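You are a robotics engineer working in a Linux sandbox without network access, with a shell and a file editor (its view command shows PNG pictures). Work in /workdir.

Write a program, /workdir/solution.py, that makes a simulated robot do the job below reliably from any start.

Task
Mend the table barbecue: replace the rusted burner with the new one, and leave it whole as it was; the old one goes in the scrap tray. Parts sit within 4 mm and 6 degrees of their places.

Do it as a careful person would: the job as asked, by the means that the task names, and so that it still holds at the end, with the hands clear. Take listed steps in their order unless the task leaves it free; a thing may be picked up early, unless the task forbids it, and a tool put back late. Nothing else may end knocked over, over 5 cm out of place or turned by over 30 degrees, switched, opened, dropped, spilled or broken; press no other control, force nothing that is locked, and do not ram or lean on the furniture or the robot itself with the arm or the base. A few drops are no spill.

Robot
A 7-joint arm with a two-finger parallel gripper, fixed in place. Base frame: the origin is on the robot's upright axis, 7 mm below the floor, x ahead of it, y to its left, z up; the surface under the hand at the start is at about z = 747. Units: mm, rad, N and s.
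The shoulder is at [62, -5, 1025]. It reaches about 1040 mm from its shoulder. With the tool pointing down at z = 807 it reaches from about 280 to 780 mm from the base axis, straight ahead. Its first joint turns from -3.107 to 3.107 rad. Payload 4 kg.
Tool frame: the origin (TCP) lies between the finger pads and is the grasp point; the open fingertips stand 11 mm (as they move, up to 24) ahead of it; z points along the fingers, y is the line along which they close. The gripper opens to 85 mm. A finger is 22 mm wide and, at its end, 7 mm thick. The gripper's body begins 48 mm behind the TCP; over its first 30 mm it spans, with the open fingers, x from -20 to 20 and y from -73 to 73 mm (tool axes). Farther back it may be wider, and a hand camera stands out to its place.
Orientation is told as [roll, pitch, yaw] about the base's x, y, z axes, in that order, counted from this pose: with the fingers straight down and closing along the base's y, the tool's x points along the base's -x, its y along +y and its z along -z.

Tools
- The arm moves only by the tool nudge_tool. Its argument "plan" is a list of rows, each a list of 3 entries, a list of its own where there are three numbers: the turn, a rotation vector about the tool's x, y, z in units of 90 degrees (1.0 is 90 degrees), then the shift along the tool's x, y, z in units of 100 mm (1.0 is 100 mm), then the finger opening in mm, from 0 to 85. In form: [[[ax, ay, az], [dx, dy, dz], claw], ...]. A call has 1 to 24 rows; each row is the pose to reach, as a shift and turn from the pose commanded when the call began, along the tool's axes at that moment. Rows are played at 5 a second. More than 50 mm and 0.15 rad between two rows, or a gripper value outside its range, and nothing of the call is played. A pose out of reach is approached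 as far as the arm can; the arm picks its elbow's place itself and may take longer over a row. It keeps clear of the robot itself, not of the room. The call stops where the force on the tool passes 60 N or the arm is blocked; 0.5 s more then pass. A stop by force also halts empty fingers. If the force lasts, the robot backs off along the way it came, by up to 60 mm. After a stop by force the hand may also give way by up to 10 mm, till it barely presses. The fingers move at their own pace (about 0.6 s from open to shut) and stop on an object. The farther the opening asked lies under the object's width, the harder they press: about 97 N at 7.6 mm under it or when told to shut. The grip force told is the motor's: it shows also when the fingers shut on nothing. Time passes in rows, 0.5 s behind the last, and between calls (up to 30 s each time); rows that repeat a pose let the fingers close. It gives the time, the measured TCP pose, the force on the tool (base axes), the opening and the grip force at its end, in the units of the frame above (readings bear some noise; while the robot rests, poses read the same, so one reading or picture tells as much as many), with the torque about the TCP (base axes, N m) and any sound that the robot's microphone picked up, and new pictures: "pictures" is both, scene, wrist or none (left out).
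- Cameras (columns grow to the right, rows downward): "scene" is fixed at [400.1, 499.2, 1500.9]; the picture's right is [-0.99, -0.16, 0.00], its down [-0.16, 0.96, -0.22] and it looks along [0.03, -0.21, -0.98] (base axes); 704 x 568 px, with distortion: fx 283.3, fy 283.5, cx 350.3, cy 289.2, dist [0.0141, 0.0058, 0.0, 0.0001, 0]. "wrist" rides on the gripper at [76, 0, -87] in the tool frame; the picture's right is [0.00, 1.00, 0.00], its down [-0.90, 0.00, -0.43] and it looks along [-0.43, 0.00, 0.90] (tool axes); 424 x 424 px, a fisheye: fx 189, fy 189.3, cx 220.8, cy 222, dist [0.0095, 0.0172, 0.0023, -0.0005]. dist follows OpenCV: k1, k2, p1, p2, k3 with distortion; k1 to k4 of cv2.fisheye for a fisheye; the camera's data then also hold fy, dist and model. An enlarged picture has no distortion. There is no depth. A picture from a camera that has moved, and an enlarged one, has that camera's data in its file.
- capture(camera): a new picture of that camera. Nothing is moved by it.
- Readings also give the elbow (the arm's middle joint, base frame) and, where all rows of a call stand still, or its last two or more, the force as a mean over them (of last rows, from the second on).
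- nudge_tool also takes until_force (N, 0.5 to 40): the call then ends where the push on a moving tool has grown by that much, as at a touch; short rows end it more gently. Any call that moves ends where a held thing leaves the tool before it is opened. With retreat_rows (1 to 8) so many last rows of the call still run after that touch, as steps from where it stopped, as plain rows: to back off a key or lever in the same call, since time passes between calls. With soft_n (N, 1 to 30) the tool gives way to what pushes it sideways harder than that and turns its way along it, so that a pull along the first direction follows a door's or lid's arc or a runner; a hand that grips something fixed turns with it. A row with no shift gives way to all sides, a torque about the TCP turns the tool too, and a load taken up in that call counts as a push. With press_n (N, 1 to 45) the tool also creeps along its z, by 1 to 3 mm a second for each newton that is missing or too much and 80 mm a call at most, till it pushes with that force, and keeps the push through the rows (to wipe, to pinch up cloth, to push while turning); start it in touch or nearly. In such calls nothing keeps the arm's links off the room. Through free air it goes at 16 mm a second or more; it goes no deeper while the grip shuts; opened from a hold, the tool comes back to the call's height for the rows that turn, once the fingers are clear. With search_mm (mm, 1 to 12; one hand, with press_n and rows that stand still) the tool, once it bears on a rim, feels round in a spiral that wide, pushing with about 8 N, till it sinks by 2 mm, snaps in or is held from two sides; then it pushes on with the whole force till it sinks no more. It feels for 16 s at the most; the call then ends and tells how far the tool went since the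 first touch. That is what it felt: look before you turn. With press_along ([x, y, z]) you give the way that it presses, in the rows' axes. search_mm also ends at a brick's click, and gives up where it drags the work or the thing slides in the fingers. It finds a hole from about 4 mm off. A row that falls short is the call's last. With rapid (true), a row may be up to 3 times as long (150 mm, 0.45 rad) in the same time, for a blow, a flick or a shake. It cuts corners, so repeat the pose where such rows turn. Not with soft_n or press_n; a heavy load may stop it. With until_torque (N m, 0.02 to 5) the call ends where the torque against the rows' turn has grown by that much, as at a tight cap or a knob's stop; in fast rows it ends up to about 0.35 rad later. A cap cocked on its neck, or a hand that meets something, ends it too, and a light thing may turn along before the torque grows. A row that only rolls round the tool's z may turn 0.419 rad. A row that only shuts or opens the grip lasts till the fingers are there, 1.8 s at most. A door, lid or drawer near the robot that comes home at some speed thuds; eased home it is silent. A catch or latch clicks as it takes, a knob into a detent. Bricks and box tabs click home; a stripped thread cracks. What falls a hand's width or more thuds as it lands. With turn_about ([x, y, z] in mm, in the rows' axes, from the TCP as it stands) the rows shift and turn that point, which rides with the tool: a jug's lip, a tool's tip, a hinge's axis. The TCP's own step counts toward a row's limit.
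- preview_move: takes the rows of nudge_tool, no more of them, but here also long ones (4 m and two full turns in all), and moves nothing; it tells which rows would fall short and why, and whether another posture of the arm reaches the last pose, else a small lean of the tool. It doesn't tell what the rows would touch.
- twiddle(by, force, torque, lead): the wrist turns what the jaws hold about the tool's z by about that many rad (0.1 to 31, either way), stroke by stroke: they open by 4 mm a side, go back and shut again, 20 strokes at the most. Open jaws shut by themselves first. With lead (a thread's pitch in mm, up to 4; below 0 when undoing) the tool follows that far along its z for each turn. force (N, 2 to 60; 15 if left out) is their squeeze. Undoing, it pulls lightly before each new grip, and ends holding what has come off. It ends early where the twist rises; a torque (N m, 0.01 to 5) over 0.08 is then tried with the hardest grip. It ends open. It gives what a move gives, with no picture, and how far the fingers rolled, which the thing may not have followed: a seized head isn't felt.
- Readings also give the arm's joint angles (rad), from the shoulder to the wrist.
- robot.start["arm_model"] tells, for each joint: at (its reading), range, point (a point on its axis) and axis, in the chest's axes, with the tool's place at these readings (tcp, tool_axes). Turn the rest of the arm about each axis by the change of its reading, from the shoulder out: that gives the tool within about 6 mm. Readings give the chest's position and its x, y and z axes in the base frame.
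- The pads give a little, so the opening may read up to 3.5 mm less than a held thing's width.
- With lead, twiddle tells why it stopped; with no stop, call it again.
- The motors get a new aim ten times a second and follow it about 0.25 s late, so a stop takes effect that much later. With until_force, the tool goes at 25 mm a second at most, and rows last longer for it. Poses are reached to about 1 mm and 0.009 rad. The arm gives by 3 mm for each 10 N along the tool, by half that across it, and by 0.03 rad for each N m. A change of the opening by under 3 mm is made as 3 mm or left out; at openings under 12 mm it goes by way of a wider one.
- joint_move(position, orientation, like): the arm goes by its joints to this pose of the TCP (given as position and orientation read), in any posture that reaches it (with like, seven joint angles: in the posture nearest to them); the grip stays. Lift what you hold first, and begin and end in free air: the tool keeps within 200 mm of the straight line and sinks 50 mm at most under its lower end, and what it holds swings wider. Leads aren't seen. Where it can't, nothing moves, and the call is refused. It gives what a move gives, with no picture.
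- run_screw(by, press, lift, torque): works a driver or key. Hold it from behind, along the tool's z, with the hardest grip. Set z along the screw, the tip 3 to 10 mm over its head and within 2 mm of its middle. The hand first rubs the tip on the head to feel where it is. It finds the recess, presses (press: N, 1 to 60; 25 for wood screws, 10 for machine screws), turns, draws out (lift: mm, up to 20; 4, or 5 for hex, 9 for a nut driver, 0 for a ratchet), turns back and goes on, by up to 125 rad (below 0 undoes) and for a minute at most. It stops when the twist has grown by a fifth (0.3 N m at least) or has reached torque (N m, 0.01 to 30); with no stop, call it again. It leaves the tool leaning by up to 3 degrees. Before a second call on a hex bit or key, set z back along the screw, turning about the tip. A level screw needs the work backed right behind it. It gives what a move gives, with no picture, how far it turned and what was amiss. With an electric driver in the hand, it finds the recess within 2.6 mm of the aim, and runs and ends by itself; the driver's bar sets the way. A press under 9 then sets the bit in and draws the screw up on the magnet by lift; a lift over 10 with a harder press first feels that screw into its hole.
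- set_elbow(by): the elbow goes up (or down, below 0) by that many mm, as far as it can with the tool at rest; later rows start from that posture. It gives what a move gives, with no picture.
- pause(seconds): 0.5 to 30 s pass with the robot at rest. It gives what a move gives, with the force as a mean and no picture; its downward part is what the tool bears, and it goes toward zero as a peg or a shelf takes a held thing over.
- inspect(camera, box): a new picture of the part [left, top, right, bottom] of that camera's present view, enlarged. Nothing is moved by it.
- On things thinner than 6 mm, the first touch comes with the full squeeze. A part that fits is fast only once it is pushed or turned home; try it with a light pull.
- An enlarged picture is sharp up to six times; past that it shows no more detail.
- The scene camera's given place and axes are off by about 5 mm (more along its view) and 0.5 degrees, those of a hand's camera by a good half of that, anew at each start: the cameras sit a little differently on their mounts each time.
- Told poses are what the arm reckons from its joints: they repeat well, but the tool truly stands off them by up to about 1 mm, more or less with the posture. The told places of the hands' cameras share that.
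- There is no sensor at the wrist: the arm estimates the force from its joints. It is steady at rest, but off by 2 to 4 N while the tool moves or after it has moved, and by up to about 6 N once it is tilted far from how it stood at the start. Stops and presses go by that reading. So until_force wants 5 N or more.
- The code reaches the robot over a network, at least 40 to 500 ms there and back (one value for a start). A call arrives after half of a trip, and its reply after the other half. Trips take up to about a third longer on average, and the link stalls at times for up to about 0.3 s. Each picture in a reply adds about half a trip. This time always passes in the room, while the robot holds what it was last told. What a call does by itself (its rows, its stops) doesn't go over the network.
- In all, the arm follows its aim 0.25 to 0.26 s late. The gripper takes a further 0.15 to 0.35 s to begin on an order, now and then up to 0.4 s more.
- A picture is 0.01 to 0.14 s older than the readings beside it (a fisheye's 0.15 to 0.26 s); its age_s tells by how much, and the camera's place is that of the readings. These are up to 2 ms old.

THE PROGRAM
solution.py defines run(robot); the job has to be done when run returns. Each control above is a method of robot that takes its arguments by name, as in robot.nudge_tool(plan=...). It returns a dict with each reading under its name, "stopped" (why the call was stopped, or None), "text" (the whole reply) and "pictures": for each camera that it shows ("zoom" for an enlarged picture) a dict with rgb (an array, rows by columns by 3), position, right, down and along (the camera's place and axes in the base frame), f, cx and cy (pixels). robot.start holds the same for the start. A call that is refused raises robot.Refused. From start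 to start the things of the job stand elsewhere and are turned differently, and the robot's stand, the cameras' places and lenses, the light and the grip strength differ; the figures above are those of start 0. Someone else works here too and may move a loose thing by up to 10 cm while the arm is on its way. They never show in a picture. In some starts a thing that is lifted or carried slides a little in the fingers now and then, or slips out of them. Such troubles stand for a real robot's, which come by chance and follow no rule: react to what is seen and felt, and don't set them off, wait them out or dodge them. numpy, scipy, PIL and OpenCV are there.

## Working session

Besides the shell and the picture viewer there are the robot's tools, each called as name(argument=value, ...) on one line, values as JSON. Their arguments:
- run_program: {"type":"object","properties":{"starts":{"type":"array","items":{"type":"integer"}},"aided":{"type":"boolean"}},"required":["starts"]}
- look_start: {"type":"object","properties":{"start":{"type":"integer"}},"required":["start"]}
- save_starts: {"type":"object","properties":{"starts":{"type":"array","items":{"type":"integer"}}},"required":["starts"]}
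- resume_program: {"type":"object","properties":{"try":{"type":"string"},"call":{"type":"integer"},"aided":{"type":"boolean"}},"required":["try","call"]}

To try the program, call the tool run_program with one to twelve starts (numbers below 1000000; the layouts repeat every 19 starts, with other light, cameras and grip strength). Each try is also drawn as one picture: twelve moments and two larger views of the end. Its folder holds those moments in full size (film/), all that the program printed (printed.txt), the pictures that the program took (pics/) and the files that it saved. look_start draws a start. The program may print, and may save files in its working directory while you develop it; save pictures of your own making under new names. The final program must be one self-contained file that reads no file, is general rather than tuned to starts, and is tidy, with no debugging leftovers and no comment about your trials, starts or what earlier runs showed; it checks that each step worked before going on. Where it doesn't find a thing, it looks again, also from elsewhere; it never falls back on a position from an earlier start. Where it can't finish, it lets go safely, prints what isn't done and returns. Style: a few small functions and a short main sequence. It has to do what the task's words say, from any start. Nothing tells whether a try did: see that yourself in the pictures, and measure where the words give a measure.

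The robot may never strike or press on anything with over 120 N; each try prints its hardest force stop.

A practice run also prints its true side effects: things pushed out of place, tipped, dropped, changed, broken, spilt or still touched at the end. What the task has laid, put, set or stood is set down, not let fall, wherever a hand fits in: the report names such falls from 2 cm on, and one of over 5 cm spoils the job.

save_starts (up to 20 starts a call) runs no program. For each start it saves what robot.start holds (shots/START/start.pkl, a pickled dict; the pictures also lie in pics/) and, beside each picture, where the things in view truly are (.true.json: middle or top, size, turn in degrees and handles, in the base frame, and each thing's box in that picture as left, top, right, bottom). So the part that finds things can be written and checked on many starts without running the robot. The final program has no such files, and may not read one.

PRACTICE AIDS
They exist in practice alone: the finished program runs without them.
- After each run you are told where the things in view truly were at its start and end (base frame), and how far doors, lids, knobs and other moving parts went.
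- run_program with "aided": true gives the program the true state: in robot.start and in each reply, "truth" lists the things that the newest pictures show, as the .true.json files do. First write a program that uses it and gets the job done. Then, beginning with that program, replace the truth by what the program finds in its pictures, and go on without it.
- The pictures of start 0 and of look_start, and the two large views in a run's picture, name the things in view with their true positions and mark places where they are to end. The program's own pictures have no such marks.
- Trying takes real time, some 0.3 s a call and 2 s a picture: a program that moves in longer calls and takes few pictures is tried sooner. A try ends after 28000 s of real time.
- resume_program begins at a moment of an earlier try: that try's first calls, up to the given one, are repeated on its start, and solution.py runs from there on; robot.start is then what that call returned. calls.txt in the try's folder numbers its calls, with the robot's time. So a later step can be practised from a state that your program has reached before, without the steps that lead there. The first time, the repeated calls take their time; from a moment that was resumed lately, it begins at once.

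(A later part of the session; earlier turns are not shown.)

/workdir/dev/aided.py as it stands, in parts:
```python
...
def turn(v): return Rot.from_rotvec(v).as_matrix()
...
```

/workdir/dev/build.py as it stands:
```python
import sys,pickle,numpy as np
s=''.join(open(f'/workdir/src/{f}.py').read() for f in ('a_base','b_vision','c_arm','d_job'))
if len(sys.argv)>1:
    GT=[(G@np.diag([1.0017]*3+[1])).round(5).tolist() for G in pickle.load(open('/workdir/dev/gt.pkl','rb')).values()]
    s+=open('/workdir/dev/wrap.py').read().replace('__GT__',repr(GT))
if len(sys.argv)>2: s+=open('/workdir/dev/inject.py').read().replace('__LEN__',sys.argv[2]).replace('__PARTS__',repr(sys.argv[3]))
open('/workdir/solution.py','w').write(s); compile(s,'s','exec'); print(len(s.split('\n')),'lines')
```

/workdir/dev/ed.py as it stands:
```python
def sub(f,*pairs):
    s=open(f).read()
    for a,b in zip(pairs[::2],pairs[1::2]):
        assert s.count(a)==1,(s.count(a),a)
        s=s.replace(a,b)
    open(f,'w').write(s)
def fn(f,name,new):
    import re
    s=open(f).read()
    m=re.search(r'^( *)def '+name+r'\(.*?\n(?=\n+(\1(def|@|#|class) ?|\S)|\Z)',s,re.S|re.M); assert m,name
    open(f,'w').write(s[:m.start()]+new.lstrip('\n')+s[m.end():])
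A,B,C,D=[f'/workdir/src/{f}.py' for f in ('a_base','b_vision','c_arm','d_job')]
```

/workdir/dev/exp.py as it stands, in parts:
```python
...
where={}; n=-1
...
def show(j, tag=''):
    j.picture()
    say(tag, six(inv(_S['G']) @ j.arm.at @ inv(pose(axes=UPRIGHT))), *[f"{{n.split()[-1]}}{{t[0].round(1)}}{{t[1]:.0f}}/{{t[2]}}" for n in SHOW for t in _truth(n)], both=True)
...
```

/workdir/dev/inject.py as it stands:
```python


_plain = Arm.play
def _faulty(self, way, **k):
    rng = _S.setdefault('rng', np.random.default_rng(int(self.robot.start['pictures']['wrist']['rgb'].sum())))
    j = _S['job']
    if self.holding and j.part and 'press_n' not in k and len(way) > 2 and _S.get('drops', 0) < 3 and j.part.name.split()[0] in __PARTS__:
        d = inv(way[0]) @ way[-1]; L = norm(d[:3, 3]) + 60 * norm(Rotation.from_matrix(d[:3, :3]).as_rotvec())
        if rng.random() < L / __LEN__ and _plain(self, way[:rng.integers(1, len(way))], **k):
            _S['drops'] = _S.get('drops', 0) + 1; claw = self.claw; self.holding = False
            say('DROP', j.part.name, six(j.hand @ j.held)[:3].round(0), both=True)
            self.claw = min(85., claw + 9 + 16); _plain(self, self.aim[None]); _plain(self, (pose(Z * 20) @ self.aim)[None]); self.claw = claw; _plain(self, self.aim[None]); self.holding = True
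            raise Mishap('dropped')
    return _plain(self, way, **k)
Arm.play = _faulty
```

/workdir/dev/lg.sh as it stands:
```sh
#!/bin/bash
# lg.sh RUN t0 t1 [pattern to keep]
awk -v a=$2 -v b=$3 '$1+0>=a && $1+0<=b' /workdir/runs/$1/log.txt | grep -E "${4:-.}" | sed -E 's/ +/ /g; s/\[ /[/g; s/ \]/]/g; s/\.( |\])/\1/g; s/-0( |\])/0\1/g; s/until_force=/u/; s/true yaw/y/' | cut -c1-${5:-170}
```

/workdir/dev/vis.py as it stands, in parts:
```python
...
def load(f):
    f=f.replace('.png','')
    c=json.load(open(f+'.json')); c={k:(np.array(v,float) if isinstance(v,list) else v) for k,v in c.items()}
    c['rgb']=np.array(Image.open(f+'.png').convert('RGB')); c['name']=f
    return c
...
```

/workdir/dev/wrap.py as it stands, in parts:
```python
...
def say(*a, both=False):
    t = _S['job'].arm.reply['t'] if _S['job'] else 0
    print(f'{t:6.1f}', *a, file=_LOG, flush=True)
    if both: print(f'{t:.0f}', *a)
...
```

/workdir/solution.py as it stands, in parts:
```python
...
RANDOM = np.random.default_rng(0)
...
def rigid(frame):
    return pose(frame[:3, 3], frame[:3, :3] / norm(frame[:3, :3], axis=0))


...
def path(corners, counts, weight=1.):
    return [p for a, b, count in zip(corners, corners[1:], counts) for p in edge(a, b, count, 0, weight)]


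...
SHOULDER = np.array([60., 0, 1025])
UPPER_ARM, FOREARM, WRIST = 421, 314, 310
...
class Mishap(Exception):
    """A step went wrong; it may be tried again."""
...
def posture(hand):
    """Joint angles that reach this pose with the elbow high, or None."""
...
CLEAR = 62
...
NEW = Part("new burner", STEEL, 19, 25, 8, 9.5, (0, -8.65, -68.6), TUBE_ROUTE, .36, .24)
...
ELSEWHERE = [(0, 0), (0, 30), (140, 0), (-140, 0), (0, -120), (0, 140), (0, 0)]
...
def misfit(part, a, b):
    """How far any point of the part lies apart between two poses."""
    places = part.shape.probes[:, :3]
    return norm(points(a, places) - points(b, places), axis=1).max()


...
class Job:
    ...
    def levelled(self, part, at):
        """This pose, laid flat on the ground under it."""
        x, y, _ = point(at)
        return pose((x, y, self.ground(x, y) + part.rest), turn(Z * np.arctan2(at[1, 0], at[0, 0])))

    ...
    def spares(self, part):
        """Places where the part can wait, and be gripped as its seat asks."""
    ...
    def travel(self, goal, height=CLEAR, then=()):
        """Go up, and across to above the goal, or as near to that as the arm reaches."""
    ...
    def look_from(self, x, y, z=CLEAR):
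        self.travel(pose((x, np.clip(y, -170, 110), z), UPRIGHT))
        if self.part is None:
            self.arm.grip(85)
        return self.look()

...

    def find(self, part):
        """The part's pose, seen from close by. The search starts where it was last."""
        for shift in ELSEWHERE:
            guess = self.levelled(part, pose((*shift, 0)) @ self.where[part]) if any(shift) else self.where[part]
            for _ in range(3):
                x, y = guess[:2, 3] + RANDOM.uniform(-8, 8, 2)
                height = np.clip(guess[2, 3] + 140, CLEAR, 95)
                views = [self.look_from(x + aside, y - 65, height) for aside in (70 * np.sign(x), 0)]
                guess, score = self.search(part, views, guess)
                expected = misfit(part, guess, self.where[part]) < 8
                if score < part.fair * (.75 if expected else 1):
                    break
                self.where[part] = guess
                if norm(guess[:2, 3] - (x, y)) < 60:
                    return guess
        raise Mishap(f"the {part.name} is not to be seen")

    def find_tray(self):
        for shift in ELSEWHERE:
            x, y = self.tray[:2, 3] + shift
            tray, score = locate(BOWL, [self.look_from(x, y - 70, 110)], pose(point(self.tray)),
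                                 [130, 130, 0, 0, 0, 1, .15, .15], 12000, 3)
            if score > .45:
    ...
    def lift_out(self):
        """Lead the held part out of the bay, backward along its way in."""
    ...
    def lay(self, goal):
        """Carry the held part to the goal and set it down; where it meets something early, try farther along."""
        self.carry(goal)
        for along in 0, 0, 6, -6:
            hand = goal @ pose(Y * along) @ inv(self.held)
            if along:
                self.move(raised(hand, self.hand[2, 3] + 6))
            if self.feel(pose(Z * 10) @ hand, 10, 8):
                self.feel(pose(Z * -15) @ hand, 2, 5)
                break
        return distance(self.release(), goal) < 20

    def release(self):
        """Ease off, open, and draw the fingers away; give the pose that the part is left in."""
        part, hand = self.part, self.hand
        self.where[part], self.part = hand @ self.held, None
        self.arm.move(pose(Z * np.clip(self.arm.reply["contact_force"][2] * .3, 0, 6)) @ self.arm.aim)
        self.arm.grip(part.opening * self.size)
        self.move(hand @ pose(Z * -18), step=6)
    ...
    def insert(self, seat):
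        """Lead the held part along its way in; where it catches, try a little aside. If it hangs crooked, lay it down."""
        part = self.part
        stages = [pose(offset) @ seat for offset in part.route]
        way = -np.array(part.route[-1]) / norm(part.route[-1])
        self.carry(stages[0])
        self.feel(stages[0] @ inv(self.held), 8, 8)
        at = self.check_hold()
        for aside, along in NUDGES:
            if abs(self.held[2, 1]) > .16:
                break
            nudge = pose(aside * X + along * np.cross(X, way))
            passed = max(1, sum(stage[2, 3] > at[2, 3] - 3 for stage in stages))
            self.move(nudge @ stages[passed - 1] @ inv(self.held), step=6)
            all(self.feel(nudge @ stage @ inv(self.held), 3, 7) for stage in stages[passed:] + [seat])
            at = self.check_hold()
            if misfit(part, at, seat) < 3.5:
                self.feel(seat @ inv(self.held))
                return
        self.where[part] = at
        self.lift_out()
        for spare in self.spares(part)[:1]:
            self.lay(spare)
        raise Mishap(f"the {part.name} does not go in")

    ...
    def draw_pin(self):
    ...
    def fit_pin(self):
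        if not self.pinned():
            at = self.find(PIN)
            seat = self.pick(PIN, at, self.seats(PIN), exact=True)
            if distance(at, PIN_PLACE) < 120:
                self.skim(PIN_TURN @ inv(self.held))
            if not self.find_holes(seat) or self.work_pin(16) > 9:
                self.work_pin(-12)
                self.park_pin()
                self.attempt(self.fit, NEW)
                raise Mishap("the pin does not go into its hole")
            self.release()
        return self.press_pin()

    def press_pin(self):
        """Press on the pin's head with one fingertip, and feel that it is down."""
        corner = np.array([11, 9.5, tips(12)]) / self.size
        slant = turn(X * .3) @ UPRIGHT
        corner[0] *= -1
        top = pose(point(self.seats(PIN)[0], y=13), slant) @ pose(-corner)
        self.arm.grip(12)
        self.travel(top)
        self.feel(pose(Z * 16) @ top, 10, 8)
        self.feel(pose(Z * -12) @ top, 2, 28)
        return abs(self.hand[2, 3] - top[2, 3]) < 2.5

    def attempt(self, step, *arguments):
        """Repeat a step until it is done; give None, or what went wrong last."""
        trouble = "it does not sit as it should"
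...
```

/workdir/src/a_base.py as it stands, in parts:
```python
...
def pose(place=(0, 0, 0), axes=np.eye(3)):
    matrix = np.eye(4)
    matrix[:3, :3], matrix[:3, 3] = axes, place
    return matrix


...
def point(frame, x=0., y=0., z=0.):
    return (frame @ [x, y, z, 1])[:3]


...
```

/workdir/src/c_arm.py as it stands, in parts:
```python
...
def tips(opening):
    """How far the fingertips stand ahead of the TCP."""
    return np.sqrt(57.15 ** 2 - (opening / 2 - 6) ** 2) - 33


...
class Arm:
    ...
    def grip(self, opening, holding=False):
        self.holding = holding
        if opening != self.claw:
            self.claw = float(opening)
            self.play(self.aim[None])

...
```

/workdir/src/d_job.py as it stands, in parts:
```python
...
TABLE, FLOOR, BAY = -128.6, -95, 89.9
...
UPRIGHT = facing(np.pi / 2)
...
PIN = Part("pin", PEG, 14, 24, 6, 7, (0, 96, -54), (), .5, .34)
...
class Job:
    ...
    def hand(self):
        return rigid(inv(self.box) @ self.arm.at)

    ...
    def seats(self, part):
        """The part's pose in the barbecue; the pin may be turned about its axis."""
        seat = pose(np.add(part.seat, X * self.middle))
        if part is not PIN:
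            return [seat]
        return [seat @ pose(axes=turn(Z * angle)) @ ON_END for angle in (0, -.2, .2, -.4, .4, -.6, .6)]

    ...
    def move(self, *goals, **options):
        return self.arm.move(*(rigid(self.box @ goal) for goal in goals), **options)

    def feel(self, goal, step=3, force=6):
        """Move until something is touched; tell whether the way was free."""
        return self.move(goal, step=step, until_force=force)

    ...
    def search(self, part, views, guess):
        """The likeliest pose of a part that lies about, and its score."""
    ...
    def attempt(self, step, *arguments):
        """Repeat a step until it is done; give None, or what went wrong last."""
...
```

```bash
cd /workdir && grep -il "click\|snap" runs/*/log.txt | wc -l; grep -ih "sound" runs/03[34]*/log.txt | sed -E 's/.*(sound.*)/\1/' | sort | uniq -c; for r in 033_start57 033_start58 033_start59 033_start61 033_start62 034_start67 034_start68 034_start72 034_start73; do echo $r; grep -E "press_n|until_force=28|until_force=5 " runs/$r/log.txt | sed -E 's/\[ */[/g' | awk '{x=substr($3,2); if (x>70 && x<100 && $4>60) printf "%s%s ", $5, ($0 ~ /press_n=16/ ? "w" : ($0 ~ /press_n=12/ ? "u" : ($0 ~ /=28/ ? "P" : "")))}'; echo; done
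```

```text
38
033_start57

033_start58

033_start59

033_start61

033_start62

034_start67

034_start68

034_start72

034_start73
```

```bash
cd /workdir && ls pics | head -50; ls; dev/lg.sh 034_start67 100 135 | head -30
```

```text
a.png
b.png
grate.png
new.png
old.png
tent.png
__pycache__
dev
pics
runs
shots
solution.py
src
start0
 100.0 > [-93.8 -2.8 130.2 0.3 0.1 31.9] F [0 1 0] M [-0.2 -0.1 0] o 24.5 
 106.0 > [83.8 64.6 129.8 45 -4.6 -10.8] F [-1 1 1] M [-0.2 -0.1 0] o 24.5 
 106.0 swing [-0.67, 0.46, -1.48, 2.25, 1.55, 1.01, -1.94] like [-0.73, 0.47, -1.58, 2.27, 1.51, 1.06, -1.95]
 108.6 > [83.9 65.5 62.2 44.8 -4.5 -10.8] F [0 0 1] M [0 0 0.1] o 24.5 
 112.7 > [82.9 65.2 -26.2 44.8 -4.6 -10.9] F [0 2 2] M [-0.5 0 0.1] o 24.5 u10 
 115.3 > [86 77.2 -38.4 44.8 -4.6 -10.9] F [0 2 1] M [-0.3 -0.1 0] o 24.5 u6 
 116.8 > [86.5 77.1 -38.3 45 -4.7 -10.9] F [3 2 3] M [-0.2 0 0.1] o 13.9 
 121.8 > [85.7 77.1 33.8 44.7 -4.4 -10.9] F [1 1 -1] M [0.1 0.1 0.3] o 13.9 press_n=12 heard: pop 
 127.0 > [-309.8 -124.3 -66.8 44.8 0.1 0] F [1 3 1] M [-0.4 0.1 0.4] o 13.9 
 127.8 > [-310 -124.2 -66.1 44.9 0.1 -0.1] F [2 3 1] M [-0.4 0.1 0.4] o 13.9 
 133.2 > [-310.4 -121.5 -80.7 16 -57.6 139.1] F [1 1 2] M [-0.3 0.3 0.2] o 13.9 u12 
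 134.9 > [-310.3 -120.6 -83.7 -0.4 69 -166.2] F [0 2 2] M [-0.4 0 0.3] o 13.9 u12 
```

```bash
cd /workdir && cat > dev/pz.py <<'EOF'
import re,sys,glob
for f in sorted(glob.glob('/workdir/runs/*/log.txt')):
    r=f.split('/')[-2]
    if int(r[:3])<int(sys.argv[1]): continue
    on=False; out=[]
    for l in open(f):
        if 'STEP' in l: on='_pin' in l
        m=re.match(r'\s*\S+\s+> \[([^\]]*)\]',l)
        if on and m:
            v=[float(x) for x in m.group(1).split()]
            k='w' if 'press_n=16' in l else 'u' if 'press_n=12' in l else 'W' if 'press_n' in l else 'P' if 'force=28' in l else 't' if 'force=5' in l and v[0]>60 else None
            h=re.search(r'heard: (\w+)',l)
            if k or h: out.append(f"{v[2]:.0f}{k or ''}"+(':'+h.group(1) if h else ''))
    print(r,*out)
EOF
python3 dev/pz.py 29 | cut -c1-200; grep -h "heard" runs/03[34]*/log.txt | sed -E 's/.*(heard.*)/\1/' | sort | uniq -c
```

```text
029_start22 11u:pop -24t -25t -34t -43w -43w -15P:snap
029_start26 43u:pop -20t -27t -38w:snap -39w -14P
029_start27 13u:pop -21t -35t -40w:snap -40w -15P
029_start28 13u:pop -20t -33t -40w:snap -42w -43w -44w -44w -16P
029_start30 23u:pop -20t -21t -25t -42w:snap -42w -14P
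029_start31 44u:pop -20t -20t -19t -20t -20t -20t -31t -34w -38w:snap -38w -14P
029_start34 40u:pop -20t -21t -20t -20t -20t -24t -24w 43u -18t -18t -18t -18t -18t -18t -18t -18t -18t -18t -18t -18t -18t -18t -18t -21t -22w -22w -23w -24w 44u -18t -18t -18t -18t -18t -18t -18t -1
029_start35 18u:pop -19t -29t -38w:snap -38w -14P
030_start34
031_start34
032_start20 41u:pop 20:thud -21t -27t -40w:snap -41w -42w -42w -14P
032_start23 24u:pop
032_start24 42u:pop 85:thud -20t -32t -39w:snap -40w -40w -41w -41w -42w -42w -14P
032_start32 36u:pop -20t -20t -21t -23t -23t -23t -23t -23t -23t -23t -23t -23t -23t -23t -23t -23t -23t -23t -27t -26t -27t -27t -27t -27t -26t -27t -24t -25t -25t -25t -26t -28t -36w -36w 9P 9P 9P 1
032_start37 12u:pop -18t -30t -38w:snap -39w -40w -41w -42w -42w -14P
032_start41 41u:pop
033_start57 11u:pop -18t -26t -40w:snap -40w -41w -12P
033_start58 20u:pop -18t -18t -18t -18t -22t -37w:snap -37w -14P
033_start59 27u:pop -18t -29t -37w:snap -37w -13P
033_start60 40u:pop -22t -35t -41w:snap -41w -15P
033_start61 47u:pop -19t -28t -38w:snap -38w -13P
033_start62 13u:pop -20t -22t -32t -38w:snap -38w -15P
033_start63 14u:pop -22t -30t -40w:snap -42w -42w -43w -44w -44w -16P
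033_start64 20u:pop -19t -36t:snap -38w -38w -14P
033_start65 42u:pop -19t -36t:snap -38w -38w -14P
033_start66 -38u -22u:pop 36u -20t -25t -35w -38w:snap -39w -16P
034_start67 34u:pop -19t -19t -19t -24t -35w -38w -40w -42w -42w -10P -10P -10P -10P -10P -10P -10P -10P -10P -10P
034_start68 47u:pop -18t -19t -30t -41w:snap -41w -13P
034_start69 43u:pop -17t -22t -34w:snap -35w -35w -14P
034_start70 48u:pop -20t -32t -38w:snap -38w -13P
034_start71 35u:pop -21t -28t -39w:snap -39w -16P
034_start72 40u:pop -20t -21t -23t -31t -39w:snap -39w -15P
034_start73 43u:pop -20t -32t -38w:snap -38w -14P
034_start74 41u:pop
034_start75 44u:pop -21t -34t -40w:snap -40w -14P
035_start67
     19 heard: pop 
     17 heard: snap 
```

```bash
cd /workdir && cat > /tmp/body.py <<'EOF'
j.move(pose(Z*20)@j.hand, step=8)
j.arm.grip(0)
top = pose(point(j.seats(PIN)[0], y=13) + [0, -4, tips(0) / j.size], UPRIGHT)
j.move(pose(Z*30)@top, step=8)
j.feel(pose(Z*12)@top, 5, 8)
show(j,'start')
for f in (8, 16, 28, 38):
    j.feel(pose(Z*-14)@top, 2, f)
    say(f, j.hand[2,3]-top[2,3], j.arm.reply['text'].split('heard')[1:], both=True)
    show(j,f'press{f}')
    j.move(pose(Z*10)@top, step=8)
say([k for k in j.arm.reply], both=True)
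j.move(pose(Z*40)@j.hand, step=8)
show(j,'up')
EOF
python3 dev/exp.py 034_start67 37 None /tmp/body.py
```

```text
1118 lines
```

resume_program(try="034_start67", call=200, aided=true)

```text
start 67: the program ran to its end; ended at 444 s after 21 calls; force stops 0; side effects: none; picture: runs/036_start67/film.png
truly, at the start (base frame, mm): burner middle [433.0, 244.0, 804.0], turned -90.0 degrees; burner middle [412.0, -89.0, 754.0], turned 104.0 degrees; flame tent middle [441.0, 244.0, 838.0], turned -90.0 degrees; flame tent middle [440.0, 64.0, 838.0], turned -90.0 degrees; wire grate middle [441.0, 244.0, 857.0], turned -90.0 degrees; wire grate middle [440.0, 64.0, 857.0], turned -90.0 degrees; scrap top [391.0, -262.0, 748.0], turned -101.0 degrees; first barbecue dial middle [283.0, 245.0, 805.0], turned to 0.0 degrees (shut 0.0, open 90.0); table barbecue middle [434.0, 154.0, 808.0], turned -90.0 degrees; second barbecue dial middle [282.0, 66.0, 805.0], turned to 0.0 degrees (shut 0.0, open 90.0)
truly, at the end (base frame, mm): burner middle [433.0, 244.0, 804.0], turned -90.0 degrees; burner middle [432.0, 64.0, 804.0], turned -90.0 degrees; flame tent middle [441.0, 244.0, 838.0], turned -90.0 degrees; flame tent middle [439.0, 248.0, 888.0], turned -59.0 degrees; wire grate middle [441.0, 244.0, 857.0], turned -90.0 degrees; wire grate middle [442.0, 243.0, 870.0], turned -90.0 degrees; burner pin middle [537.0, 64.0, 810.0], turned -93.0 degrees; rusted burner middle [392.0, -262.0, 757.0], turned -101.0 degrees; scrap top [391.0, -262.0, 748.0], turned -101.0 degrees; second barbecue dial middle [282.0, 65.0, 805.0], turned to 0.0 degrees (shut 0.0, open 90.0); table barbecue middle [435.0, 154.0, 808.0], turned -90.0 degrees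; first barbecue dial middle [283.0, 245.0, 805.0], turned to 0.0 degrees (shut 0.0, open 90.0); scrap tray middle [391.0, -262.0, 762.0], turned -101.0 degrees
truly, parts that move: first barbecue dial turns from 0 (shut) to 90 (open) degrees: 0 at the start, 0 to 0 on the way, 0 at the end; second barbecue dial turns from 0 (shut) to 90 (open) degrees: 0 at the start, 0 to 0 on the way, 0 at the end
425 start [89.3 91.  -5.1 -0.1 -0.1  0.4] burner[ 90.2  -7.9 -68.8]0/0 pin[ 89.5  97.1 -57.8]-3/0
427 8 4.800938289470899 []
427 press8 [ 88.9  91.6 -12.1   0.   -0.1   0.4] burner[ 90.2  -7.9 -68.8]0/0 pin[ 89.5  97.1 -57.8]-3/0
430 16 4.800938289470899 []
430 press16 [ 89.2  92.3 -12.1   0.3  -0.1   0.4] burner[ 90.2  -7.9 -68.8]0/0 pin[ 89.5  97.1 -57.8]-3/1
434 28 -0.33181380162236707 [': snap']
434 press28 [ 89.2  91.3 -17.2   0.2  -0.2   0.3] burner[ 90.2  -7.9 -68.8]0/0 pin[ 89.5  97.1 -62.8]-3/1
438 38 -0.43245599948691194 []
438 press38 [ 89.3  91.4 -17.3   0.2  -0.2   0.4] burner[ 90.2  -7.9 -68.8]0/0 pin[ 89.5  97.1 -62.8]-3/1
440 ['stopped', 'text', 't', 'position', 'orientation', 'contact_force', 'moment', 'opening', 'grip_force', 'joint angles', 'elbow', "joints allow a turn about the tool's z of", 'chest position', 'chest axes', 'truth', 'pictures']
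442 up [89.1 91.6 33.2 -0.2 -0.   0.4] burner[ 90.2  -7.9 -68.8]0/0 pin[ 89.5  97.1 -62.8]-3/1
444 END grate[-89   1  -3]0/0 tent[-94  -2  15]31/0 burner[ 90  -8 -69]0/0 pin[ 89  97 -63]-3/1 burner[ 416  -46 -116]-11/0 tray[ 416  -47 -111]-11/0
```

```bash
cd /workdir/dev && cat > _e.py <<'EOF'
from ed import *
fn(D,'press_pin','''
    def press_pin(self):
        """Press straight on the pin's head, harder while it stays up; give its height above its seat."""
        top = pose(point(self.seats(PIN)[0], y=13) + (0, -4, tips(0) / self.size), UPRIGHT)
        self.arm.grip(0)
        self.travel(top)
        self.feel(pose(Z * 16) @ top, 10, 8)
        for force in 12, 28, 40:
            self.feel(pose(Z * -16) @ top, 2, force)
            height = self.hand[2, 3] - top[2, 3]
            if height < 2:
                break
        return height
''')
sub(D,'''            self.release()
        return self.press_pin()
''','''            self.release()
        height = self.press_pin()
        if height > 2.5:
            self.draw_pin()
        elif height < -3:
            self.where[PIN] = self.levelled(PIN, self.where[PIN])
        return -3 <= height <= 2.5
''',
'''        self.where[part] = at
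        self.lift_out()
        for spare in self.spares(part)[:1]:
            self.lay(spare)
''','''        if part is not NEW:  # a burner that is let go in the bay rolls level on its tab
            self.lift_out()
            self.lay(self.spares(part)[0])
''')
fn(D,'find','''
    def find(self, part):
        """The part's pose, seen from close by. The search starts where it was last, or was likeliest."""
        likeliest, top = self.where[part], part.fair * .7
        for shift in ELSEWHERE:
            guess = self.levelled(part, pose((*shift, 0)) @ self.where[part]) if any(shift) else self.where[part]
            for _ in range(3):
                x, y = guess[:2, 3] + RANDOM.uniform(-8, 8, 2)
                height = np.clip(guess[2, 3] + 140, CLEAR, 95)
                views = [self.look_from(x + aside, y - 65, height) for aside in (70 * np.sign(x), 0)]
                guess, score = self.search(part, views, guess)
                if score > top:
                    likeliest, top = guess, score
                expected = misfit(part, guess, self.where[part]) < 8
                if score < part.fair * (.7 if expected else 1):
                    break
                self.where[part] = guess
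                if norm(guess[:2, 3] - (x, y)) < 60:
                    return guess
        self.where[part] = likeliest
        raise Mishap(f"the {part.name} is not to be seen")
''')
EOF
python3 _e.py && cd .. && python3 dev/build.py && python3 - <<'EOF'
import pickle,sys
sys.path.insert(0,'/workdir')
from solution import *
for k,G in pickle.load(open('/workdir/dev/gt.pkl','rb')).items():
    out=[]
    for z in (-33,-17,0):
        h=rigid(G@pose((90,92,z),UPRIGHT)); out.append((posture(h) is not None, round(norm(point(h,z=-WRIST)-SHOULDER))))
    print(k,out)
EOF
grep -n " 25[0-9]\." runs/034_start74/calls.txt
```

```text
1043 lines
0 [(True, 628), (True, 631), (True, 635)]
1 [(True, 681), (True, 685), (True, 688)]
2 [(True, 615), (True, 618), (True, 621)]
3 [(True, 689), (True, 692), (True, 696)]
4 [(True, 659), (True, 662), (True, 665)]
5 [(True, 614), (True, 618), (True, 622)]
6 [(True, 536), (True, 540), (True, 545)]
7 [(True, 509), (True, 514), (True, 518)]
8 [(True, 643), (True, 646), (True, 650)]
9 [(True, 684), (True, 687), (True, 691)]
10 [(True, 492), (True, 496), (True, 501)]
11 [(True, 633), (True, 636), (True, 640)]
12 [(True, 548), (True, 551), (True, 556)]
13 [(True, 689), (True, 691), (True, 694)]
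14 [(True, 484), (True, 489), (True, 495)]
15 [(True, 673), (True, 676), (True, 679)]
16 [(True, 582), (True, 585), (True, 589)]
17 [(True, 530), (True, 533), (True, 538)]
18 [(True, 513), (True, 517), (True, 521)]
121:121 250.5 s nudge_tool
122:122 250.8 s capture
123:123 252.4 s nudge_tool
124:124 254.1 s nudge_tool
125:125 255.9 s pause
126:126 257.2 s nudge_tool
```

```bash
cd /workdir && cat > /tmp/body.py <<'EOF'
j.where[NEW] = pose((242, 20, TABLE+9.5), turn(Z*np.radians(-176)))
j.where[PIN] = j.spares(PIN)[0]
say(j.attempt(j.fit, NEW), both=True)
show(j,'fitted')
say(j.attempt(j.fit_pin), both=True)
show(j,'pinned')
EOF
python3 dev/exp.py 034_start74 26 None /tmp/body.py
```

```text
1127 lines
```

resume_program(try="034_start74", call=126, aided=true)

```text
start 74: the program ran to its end; ended at 653 s after 173 calls; force stops 0; side effects: none; picture: runs/037_start74/film.png
truly, at the start (base frame, mm): burner middle [493.0, 159.0, 794.0], turned -96.0 degrees; burner middle [511.0, -162.0, 743.0], turned 91.0 degrees; flame tent middle [502.0, 158.0, 828.0], turned -96.0 degrees; flame tent middle [484.0, -22.0, 828.0], turned -96.0 degrees; wire grate middle [502.0, 158.0, 848.0], turned -96.0 degrees; wire grate middle [484.0, -22.0, 848.0], turned -96.0 degrees; scrap top [499.0, -340.0, 737.0], turned -97.0 degrees; table barbecue middle [487.0, 69.0, 798.0], turned -96.0 degrees; second barbecue dial middle [325.0, -6.0, 795.0], turned to 0.0 degrees (shut 0.0, open 90.0); first barbecue dial middle [343.0, 174.0, 795.0], turned to 0.0 degrees (shut 0.0, open 90.0); scrap tray middle [499.0, -340.0, 751.0], turned -97.0 degrees
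truly, at the end (base frame, mm): burner middle [493.0, 159.0, 794.0], turned -96.0 degrees; burner middle [475.0, -21.0, 794.0], turned -96.0 degrees; flame tent middle [502.0, 158.0, 828.0], turned -96.0 degrees; flame tent middle [503.0, 163.0, 879.0], turned -64.0 degrees; wire grate middle [502.0, 158.0, 848.0], turned -96.0 degrees; wire grate middle [503.0, 157.0, 861.0], turned -96.0 degrees; burner pin middle [581.0, -32.0, 800.0], turned -105.0 degrees; rusted burner middle [503.0, -341.0, 747.0], turned -97.0 degrees; scrap top [499.0, -340.0, 737.0], turned -97.0 degrees; second barbecue dial middle [325.0, -6.0, 795.0], turned to 0.0 degrees (shut 0.0, open 90.0); table barbecue middle [487.0, 69.0, 798.0], turned -96.0 degrees; first barbecue dial middle [343.0, 174.0, 795.0], turned to 0.0 degrees (shut 0.0, open 90.0); scrap tray middle [499.0, -340.0, 751.0], turned -97.0 degrees
truly, parts that move: second barbecue dial turns from 0 (shut) to 90 (open) degrees: 0 at the start, 0 to 0 on the way, 0 at the end; first barbecue dial turns from 0 (shut) to 90 (open) degrees: 0 at the start, 0 to 0 on the way, 0 at the end
330 MISHAP fit new burner : the new burner is not to be seen
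384 MISHAP fit new burner : the new burner needs a new grip
500 MISHAP fit new burner : the new burner does not go in
514 fit new burner x 4
514 None
514 fitted [ 94.  -72.6  79.5  -0.1  -0.2  -0.3] burner[ 88.9 -11.9 -68.8]-0/0
650 None
650 pinned [ 90.2  92.6 -17.1   0.3  -0.2   0.4] burner[ 89.6  -8.8 -68.8]-0/0 pin[ 90.   96.8 -62.8]-9/1
652 END grate[-89   1  -2]-0/0 tent[-95   1  15]32/0 burner[ 90  -9 -69]-0/0 pin[ 90  97 -63]-9/1 burner[ 402   50 -115]-1/0 tray[ 402   46 -111]-1/0
```

```bash
cd /workdir && dev/lg.sh 037_start74 384 515 "STEEL|STOP|MISH|released" | head -50; python3 dev/pz.py 37
```

```text
 403.6 STEEL [17, 18] 3000 0.19 [264.1 4.8 -120 -0.2 2 -179.4] ERR [1.5 0.3 -0.7] y -178.3 tilt 41 0.4s
 403.6 STEEL [17, 18] 20000 0.18 [264 4.5 -122.2 -0.2 1.3 -179.4] ERR [1.4 -0.1 -2.9] y -178.3 tilt 41 0.6s
 403.6 STEEL [17, 18] 30000 0.18 [264 4.5 -122.2 -0.2 1.3 -179.4] ERR [1.4 -0.1 -2.9] y -178.3 tilt 41 0.8s
 403.6 STEEL [17, 18] 20000 0.20 [264.8 4.9 -117.1 -0.2 2 -179.3] ERR [2.2 0.4 2.2] y -178.3 tilt 41 0.6s
 403.6 STEEL [17, 18] 1500 0.20 [264.4 4.9 -119.1 0 0 -179] ERR [1.8 0.4 0.2] y -178.3 tilt 41 0.2s
 411.2 STEEL [19, 20] 3000 0.20 [264.4 4 -120.4 0 0 -179] ERR [1.8 -0.5 -1.1] y -178.3 tilt 41 0.4s
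 411.2 STEEL [19, 20] 20000 0.20 [264.5 4.3 -119.5 0 0.2 -179] ERR [1.9 -0.3 -0.2] y -178.3 tilt 41 0.7s
 411.2 STEEL [19, 20] 30000 0.20 [264.5 4.3 -119.5 0 0.1 -179] ERR [1.9 -0.3 -0.2] y -178.3 tilt 41 0.9s
 411.2 STEEL [19, 20] 20000 0.20 [263.9 3.4 -122.8 0 -1.1 -179] ERR [1.3 -1.1 -3.5] y -178.3 tilt 41 0.7s
 411.2 STEEL [19, 20] 1500 0.20 [264.6 4.5 -119.1 0 0 -179] ERR [2 -0.1 0.2] y -178.3 tilt 41 0.2s
 421.1 STEEL [21, 22] 3000 0.11 [421.3 3 -120.7 0 -1 178.9] ERR [158.7 -1.6 -1.4] y -178.3 tilt 41 0.4s
 421.1 STEEL [21, 22] 20000 0.22 [263.7 4.3 -118.9 0 0.3 -179.3] ERR [1.1 -0.2 0.5] y -178.3 tilt 41 0.7s
 421.1 STEEL [21, 22] 30000 0.22 [263.7 4.3 -118.9 0.1 0.3 -179.3] ERR [1.1 -0.2 0.4] y -178.3 tilt 41 0.9s
 421.1 STEEL [21, 22] 20000 0.15 [405.5 31.1 -72 -4.3 0.1 -1] ERR [142.9 26.6 47.4] y -178.3 tilt 41 0.6s
 421.1 STEEL [21, 22] 1500 0.22 [263.6 4.4 -119.1 0 0 -179.2] ERR [1 -0.2 0.2] y -178.3 tilt 41 0.2s
 428.5 STEEL [23, 24] 3000 0.21 [263.9 5.2 -119 0 0.5 -179.5] ERR [1.2 0.6 0.3] y -178.3 tilt 41 0.4s
 428.5 STEEL [23, 24] 20000 0.21 [263.9 5.2 -119.1 0 0.2 -179.5] ERR [1.2 0.6 0.3] y -178.3 tilt 41 0.6s
 428.5 STEEL [23, 24] 30000 0.21 [263.9 5.2 -119 0 0.2 -179.5] ERR [1.3 0.6 0.3] y -178.3 tilt 41 0.9s
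 428.5 STEEL [23, 24] 20000 0.21 [263.8 5 -118.9 0 1.1 -179.6] ERR [1.2 0.5 0.4] y -178.3 tilt 41 0.7s
 428.5 STEEL [23, 24] 1500 0.21 [263.9 5.2 -119.1 0 0 -179.4] ERR [1.3 0.7 0.2] y -178.3 tilt 41 0.2s
 456.9 STEEL [25] 1500 0.25 [265.7 0.8 -123.8 0.1 -5.4 179.1] ERR [4.1 -3.7 -5.5] y -179.3 tilt 45 0.2s
 466.2 STEEL [26] 1500 0.19 [89.5 -3.9 26.5 4.5 0 -0.3] ERR [-3 3.7 -2.8] y 9.7 tilt 46 0.2s
 470.1 STEEL [27] 1500 0.16 [90.3 3 -32.6 1.7 -0.1 0.7] ERR [-2.8 6.6 -0.5] y 5.7 tilt 46 0.2s
 475.9 > [91 7.5 -45.7 -3.3 1.1 0.8] F [-4 0 1] M [0 -0.1 -0.2] o 19.2 STOP u7 
 475.9 STEEL [28] 1500 0.17 [88.1 10.5 -62.8 0 0.3 0.3] ERR [-2.2 6.3 -2] y 1.7 tilt 46 0.2s
 480.0 > [91.3 7.9 -46.4 -3.4 0.8 0.1] F [-4 1 0] M [0 -0.2 -0.2] o 19.2 STOP u7 
 480.0 STEEL [29] 1500 0.18 [88.5 9 -65.4 -2.4 -0.2 -1.8] ERR [-2.7 3.8 -4.6] y 0.7 tilt 46 0.2s
 484.5 > [92.6 8.8 -39.6 -1 0.8 1.8] F [-2 2 0] M [-0.3 -0.3 0] o 19.2 STOP u7 
 484.5 STEEL [30] 1500 0.22 [90.1 10.1 -58.9 -0.5 -0.3 -0.3] ERR [-2 3.8 -4] y 3.7 tilt 45 0.2s
 488.1 > [92.8 10 -39.1 -0.8 1.2 2.4] F [-3 1 0] M [-0.2 -0.2 -0.2] o 19.2 STOP u7 
 488.1 STEEL [31] 1500 0.22 [90 11.9 -58.6 -0.7 0 1] ERR [-2 4.5 -4.7] y 4.7 tilt 46 0.2s
 491.6 > [94.8 8.4 -39.4 -0.2 1.3 0.8] F [-3 -1 -1] M [0.1 -0.3 -0.1] o 19.2 STOP u7 
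 491.6 STEEL [32] 1500 0.24 [91.1 10.7 -58.7 -0.4 0 -0.9] ERR [-2 4.3 -4.8] y 3.7 tilt 46 0.2s
 495.9 > [89.9 9.1 -47.4 0.4 1.4 1.6] F [-3 1 -1] M [-0.1 -0.1 -0.4] o 19.2 STOP u7 
 495.9 STEEL [33] 1500 0.19 [87.1 11.2 -66.4 0.7 -0.1 0.6] ERR [-2 4.2 -4.5] y 4.7 tilt 46 0.2s
 499.6 STEEL [34] 1500 0.15 [87.7 -4.5 -60 9.9 0 -1.6] ERR [-3.1 6.2 3.8] y 2.7 tilt 46 0.2s
 499.6 MISHAP fit new burner : the new burner does not go in
 503.1 > [91.7 -8.8 -49.3 0 1.7 0.8] F [-2 1 0] M [0 -0.5 0] o 19.2 STOP u6 
 507.0 released
 513.8 STEEL [35, 36] 3000 0.19 [88.4 -11 -69.9 3.4 -0.1 -0.3] ERR [-0.5 0.9 -1.1] y -0.3 tilt 0 0.4s
 513.8 STEEL [35, 36] 20000 0.12 [89.9 -15.1 -62.8 10.3 0 -3.6] ERR [1 -3.2 6] y -0.3 tilt 0 0.8s
 513.8 STEEL [35, 36] 30000 0.11 [89.4 -16.2 -62.6 9.5 -0.3 0.2] ERR [0.4 -4.3 6.1] y -0.3 tilt 0 1.0s
 513.8 STEEL [35, 36] 20000 0.26 [88.6 -10.4 -68.8 1 -0.3 0.1] ERR [-0.4 1.5 0] y -0.3 tilt 0 0.8s
037_start74 -20t -20t -20t -19t -20t -19t -20t -20t -22t -25t -38w:snap -39w -39w -40w -40w
```

```bash
cd /workdir/dev && cat > _e.py <<'EOF'
from ed import *
sub(D,'self.where[part]) < 8','self.where[part]) < 15')
EOF
python3 _e.py && cd .. && sed -i "s/'P' if 'force=28' in l/'P' if re.search(r'o -?0\\\\.\\\\d STOP',l)/" dev/pz.py && python3 dev/pz.py 37 && python3 dev/build.py dev
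```

```text
037_start74 -20t -20t -20t -19t -20t -19t -20t -20t -22t -25t -38w:snap -39w -39w -40w -40w -18P
1127 lines
```

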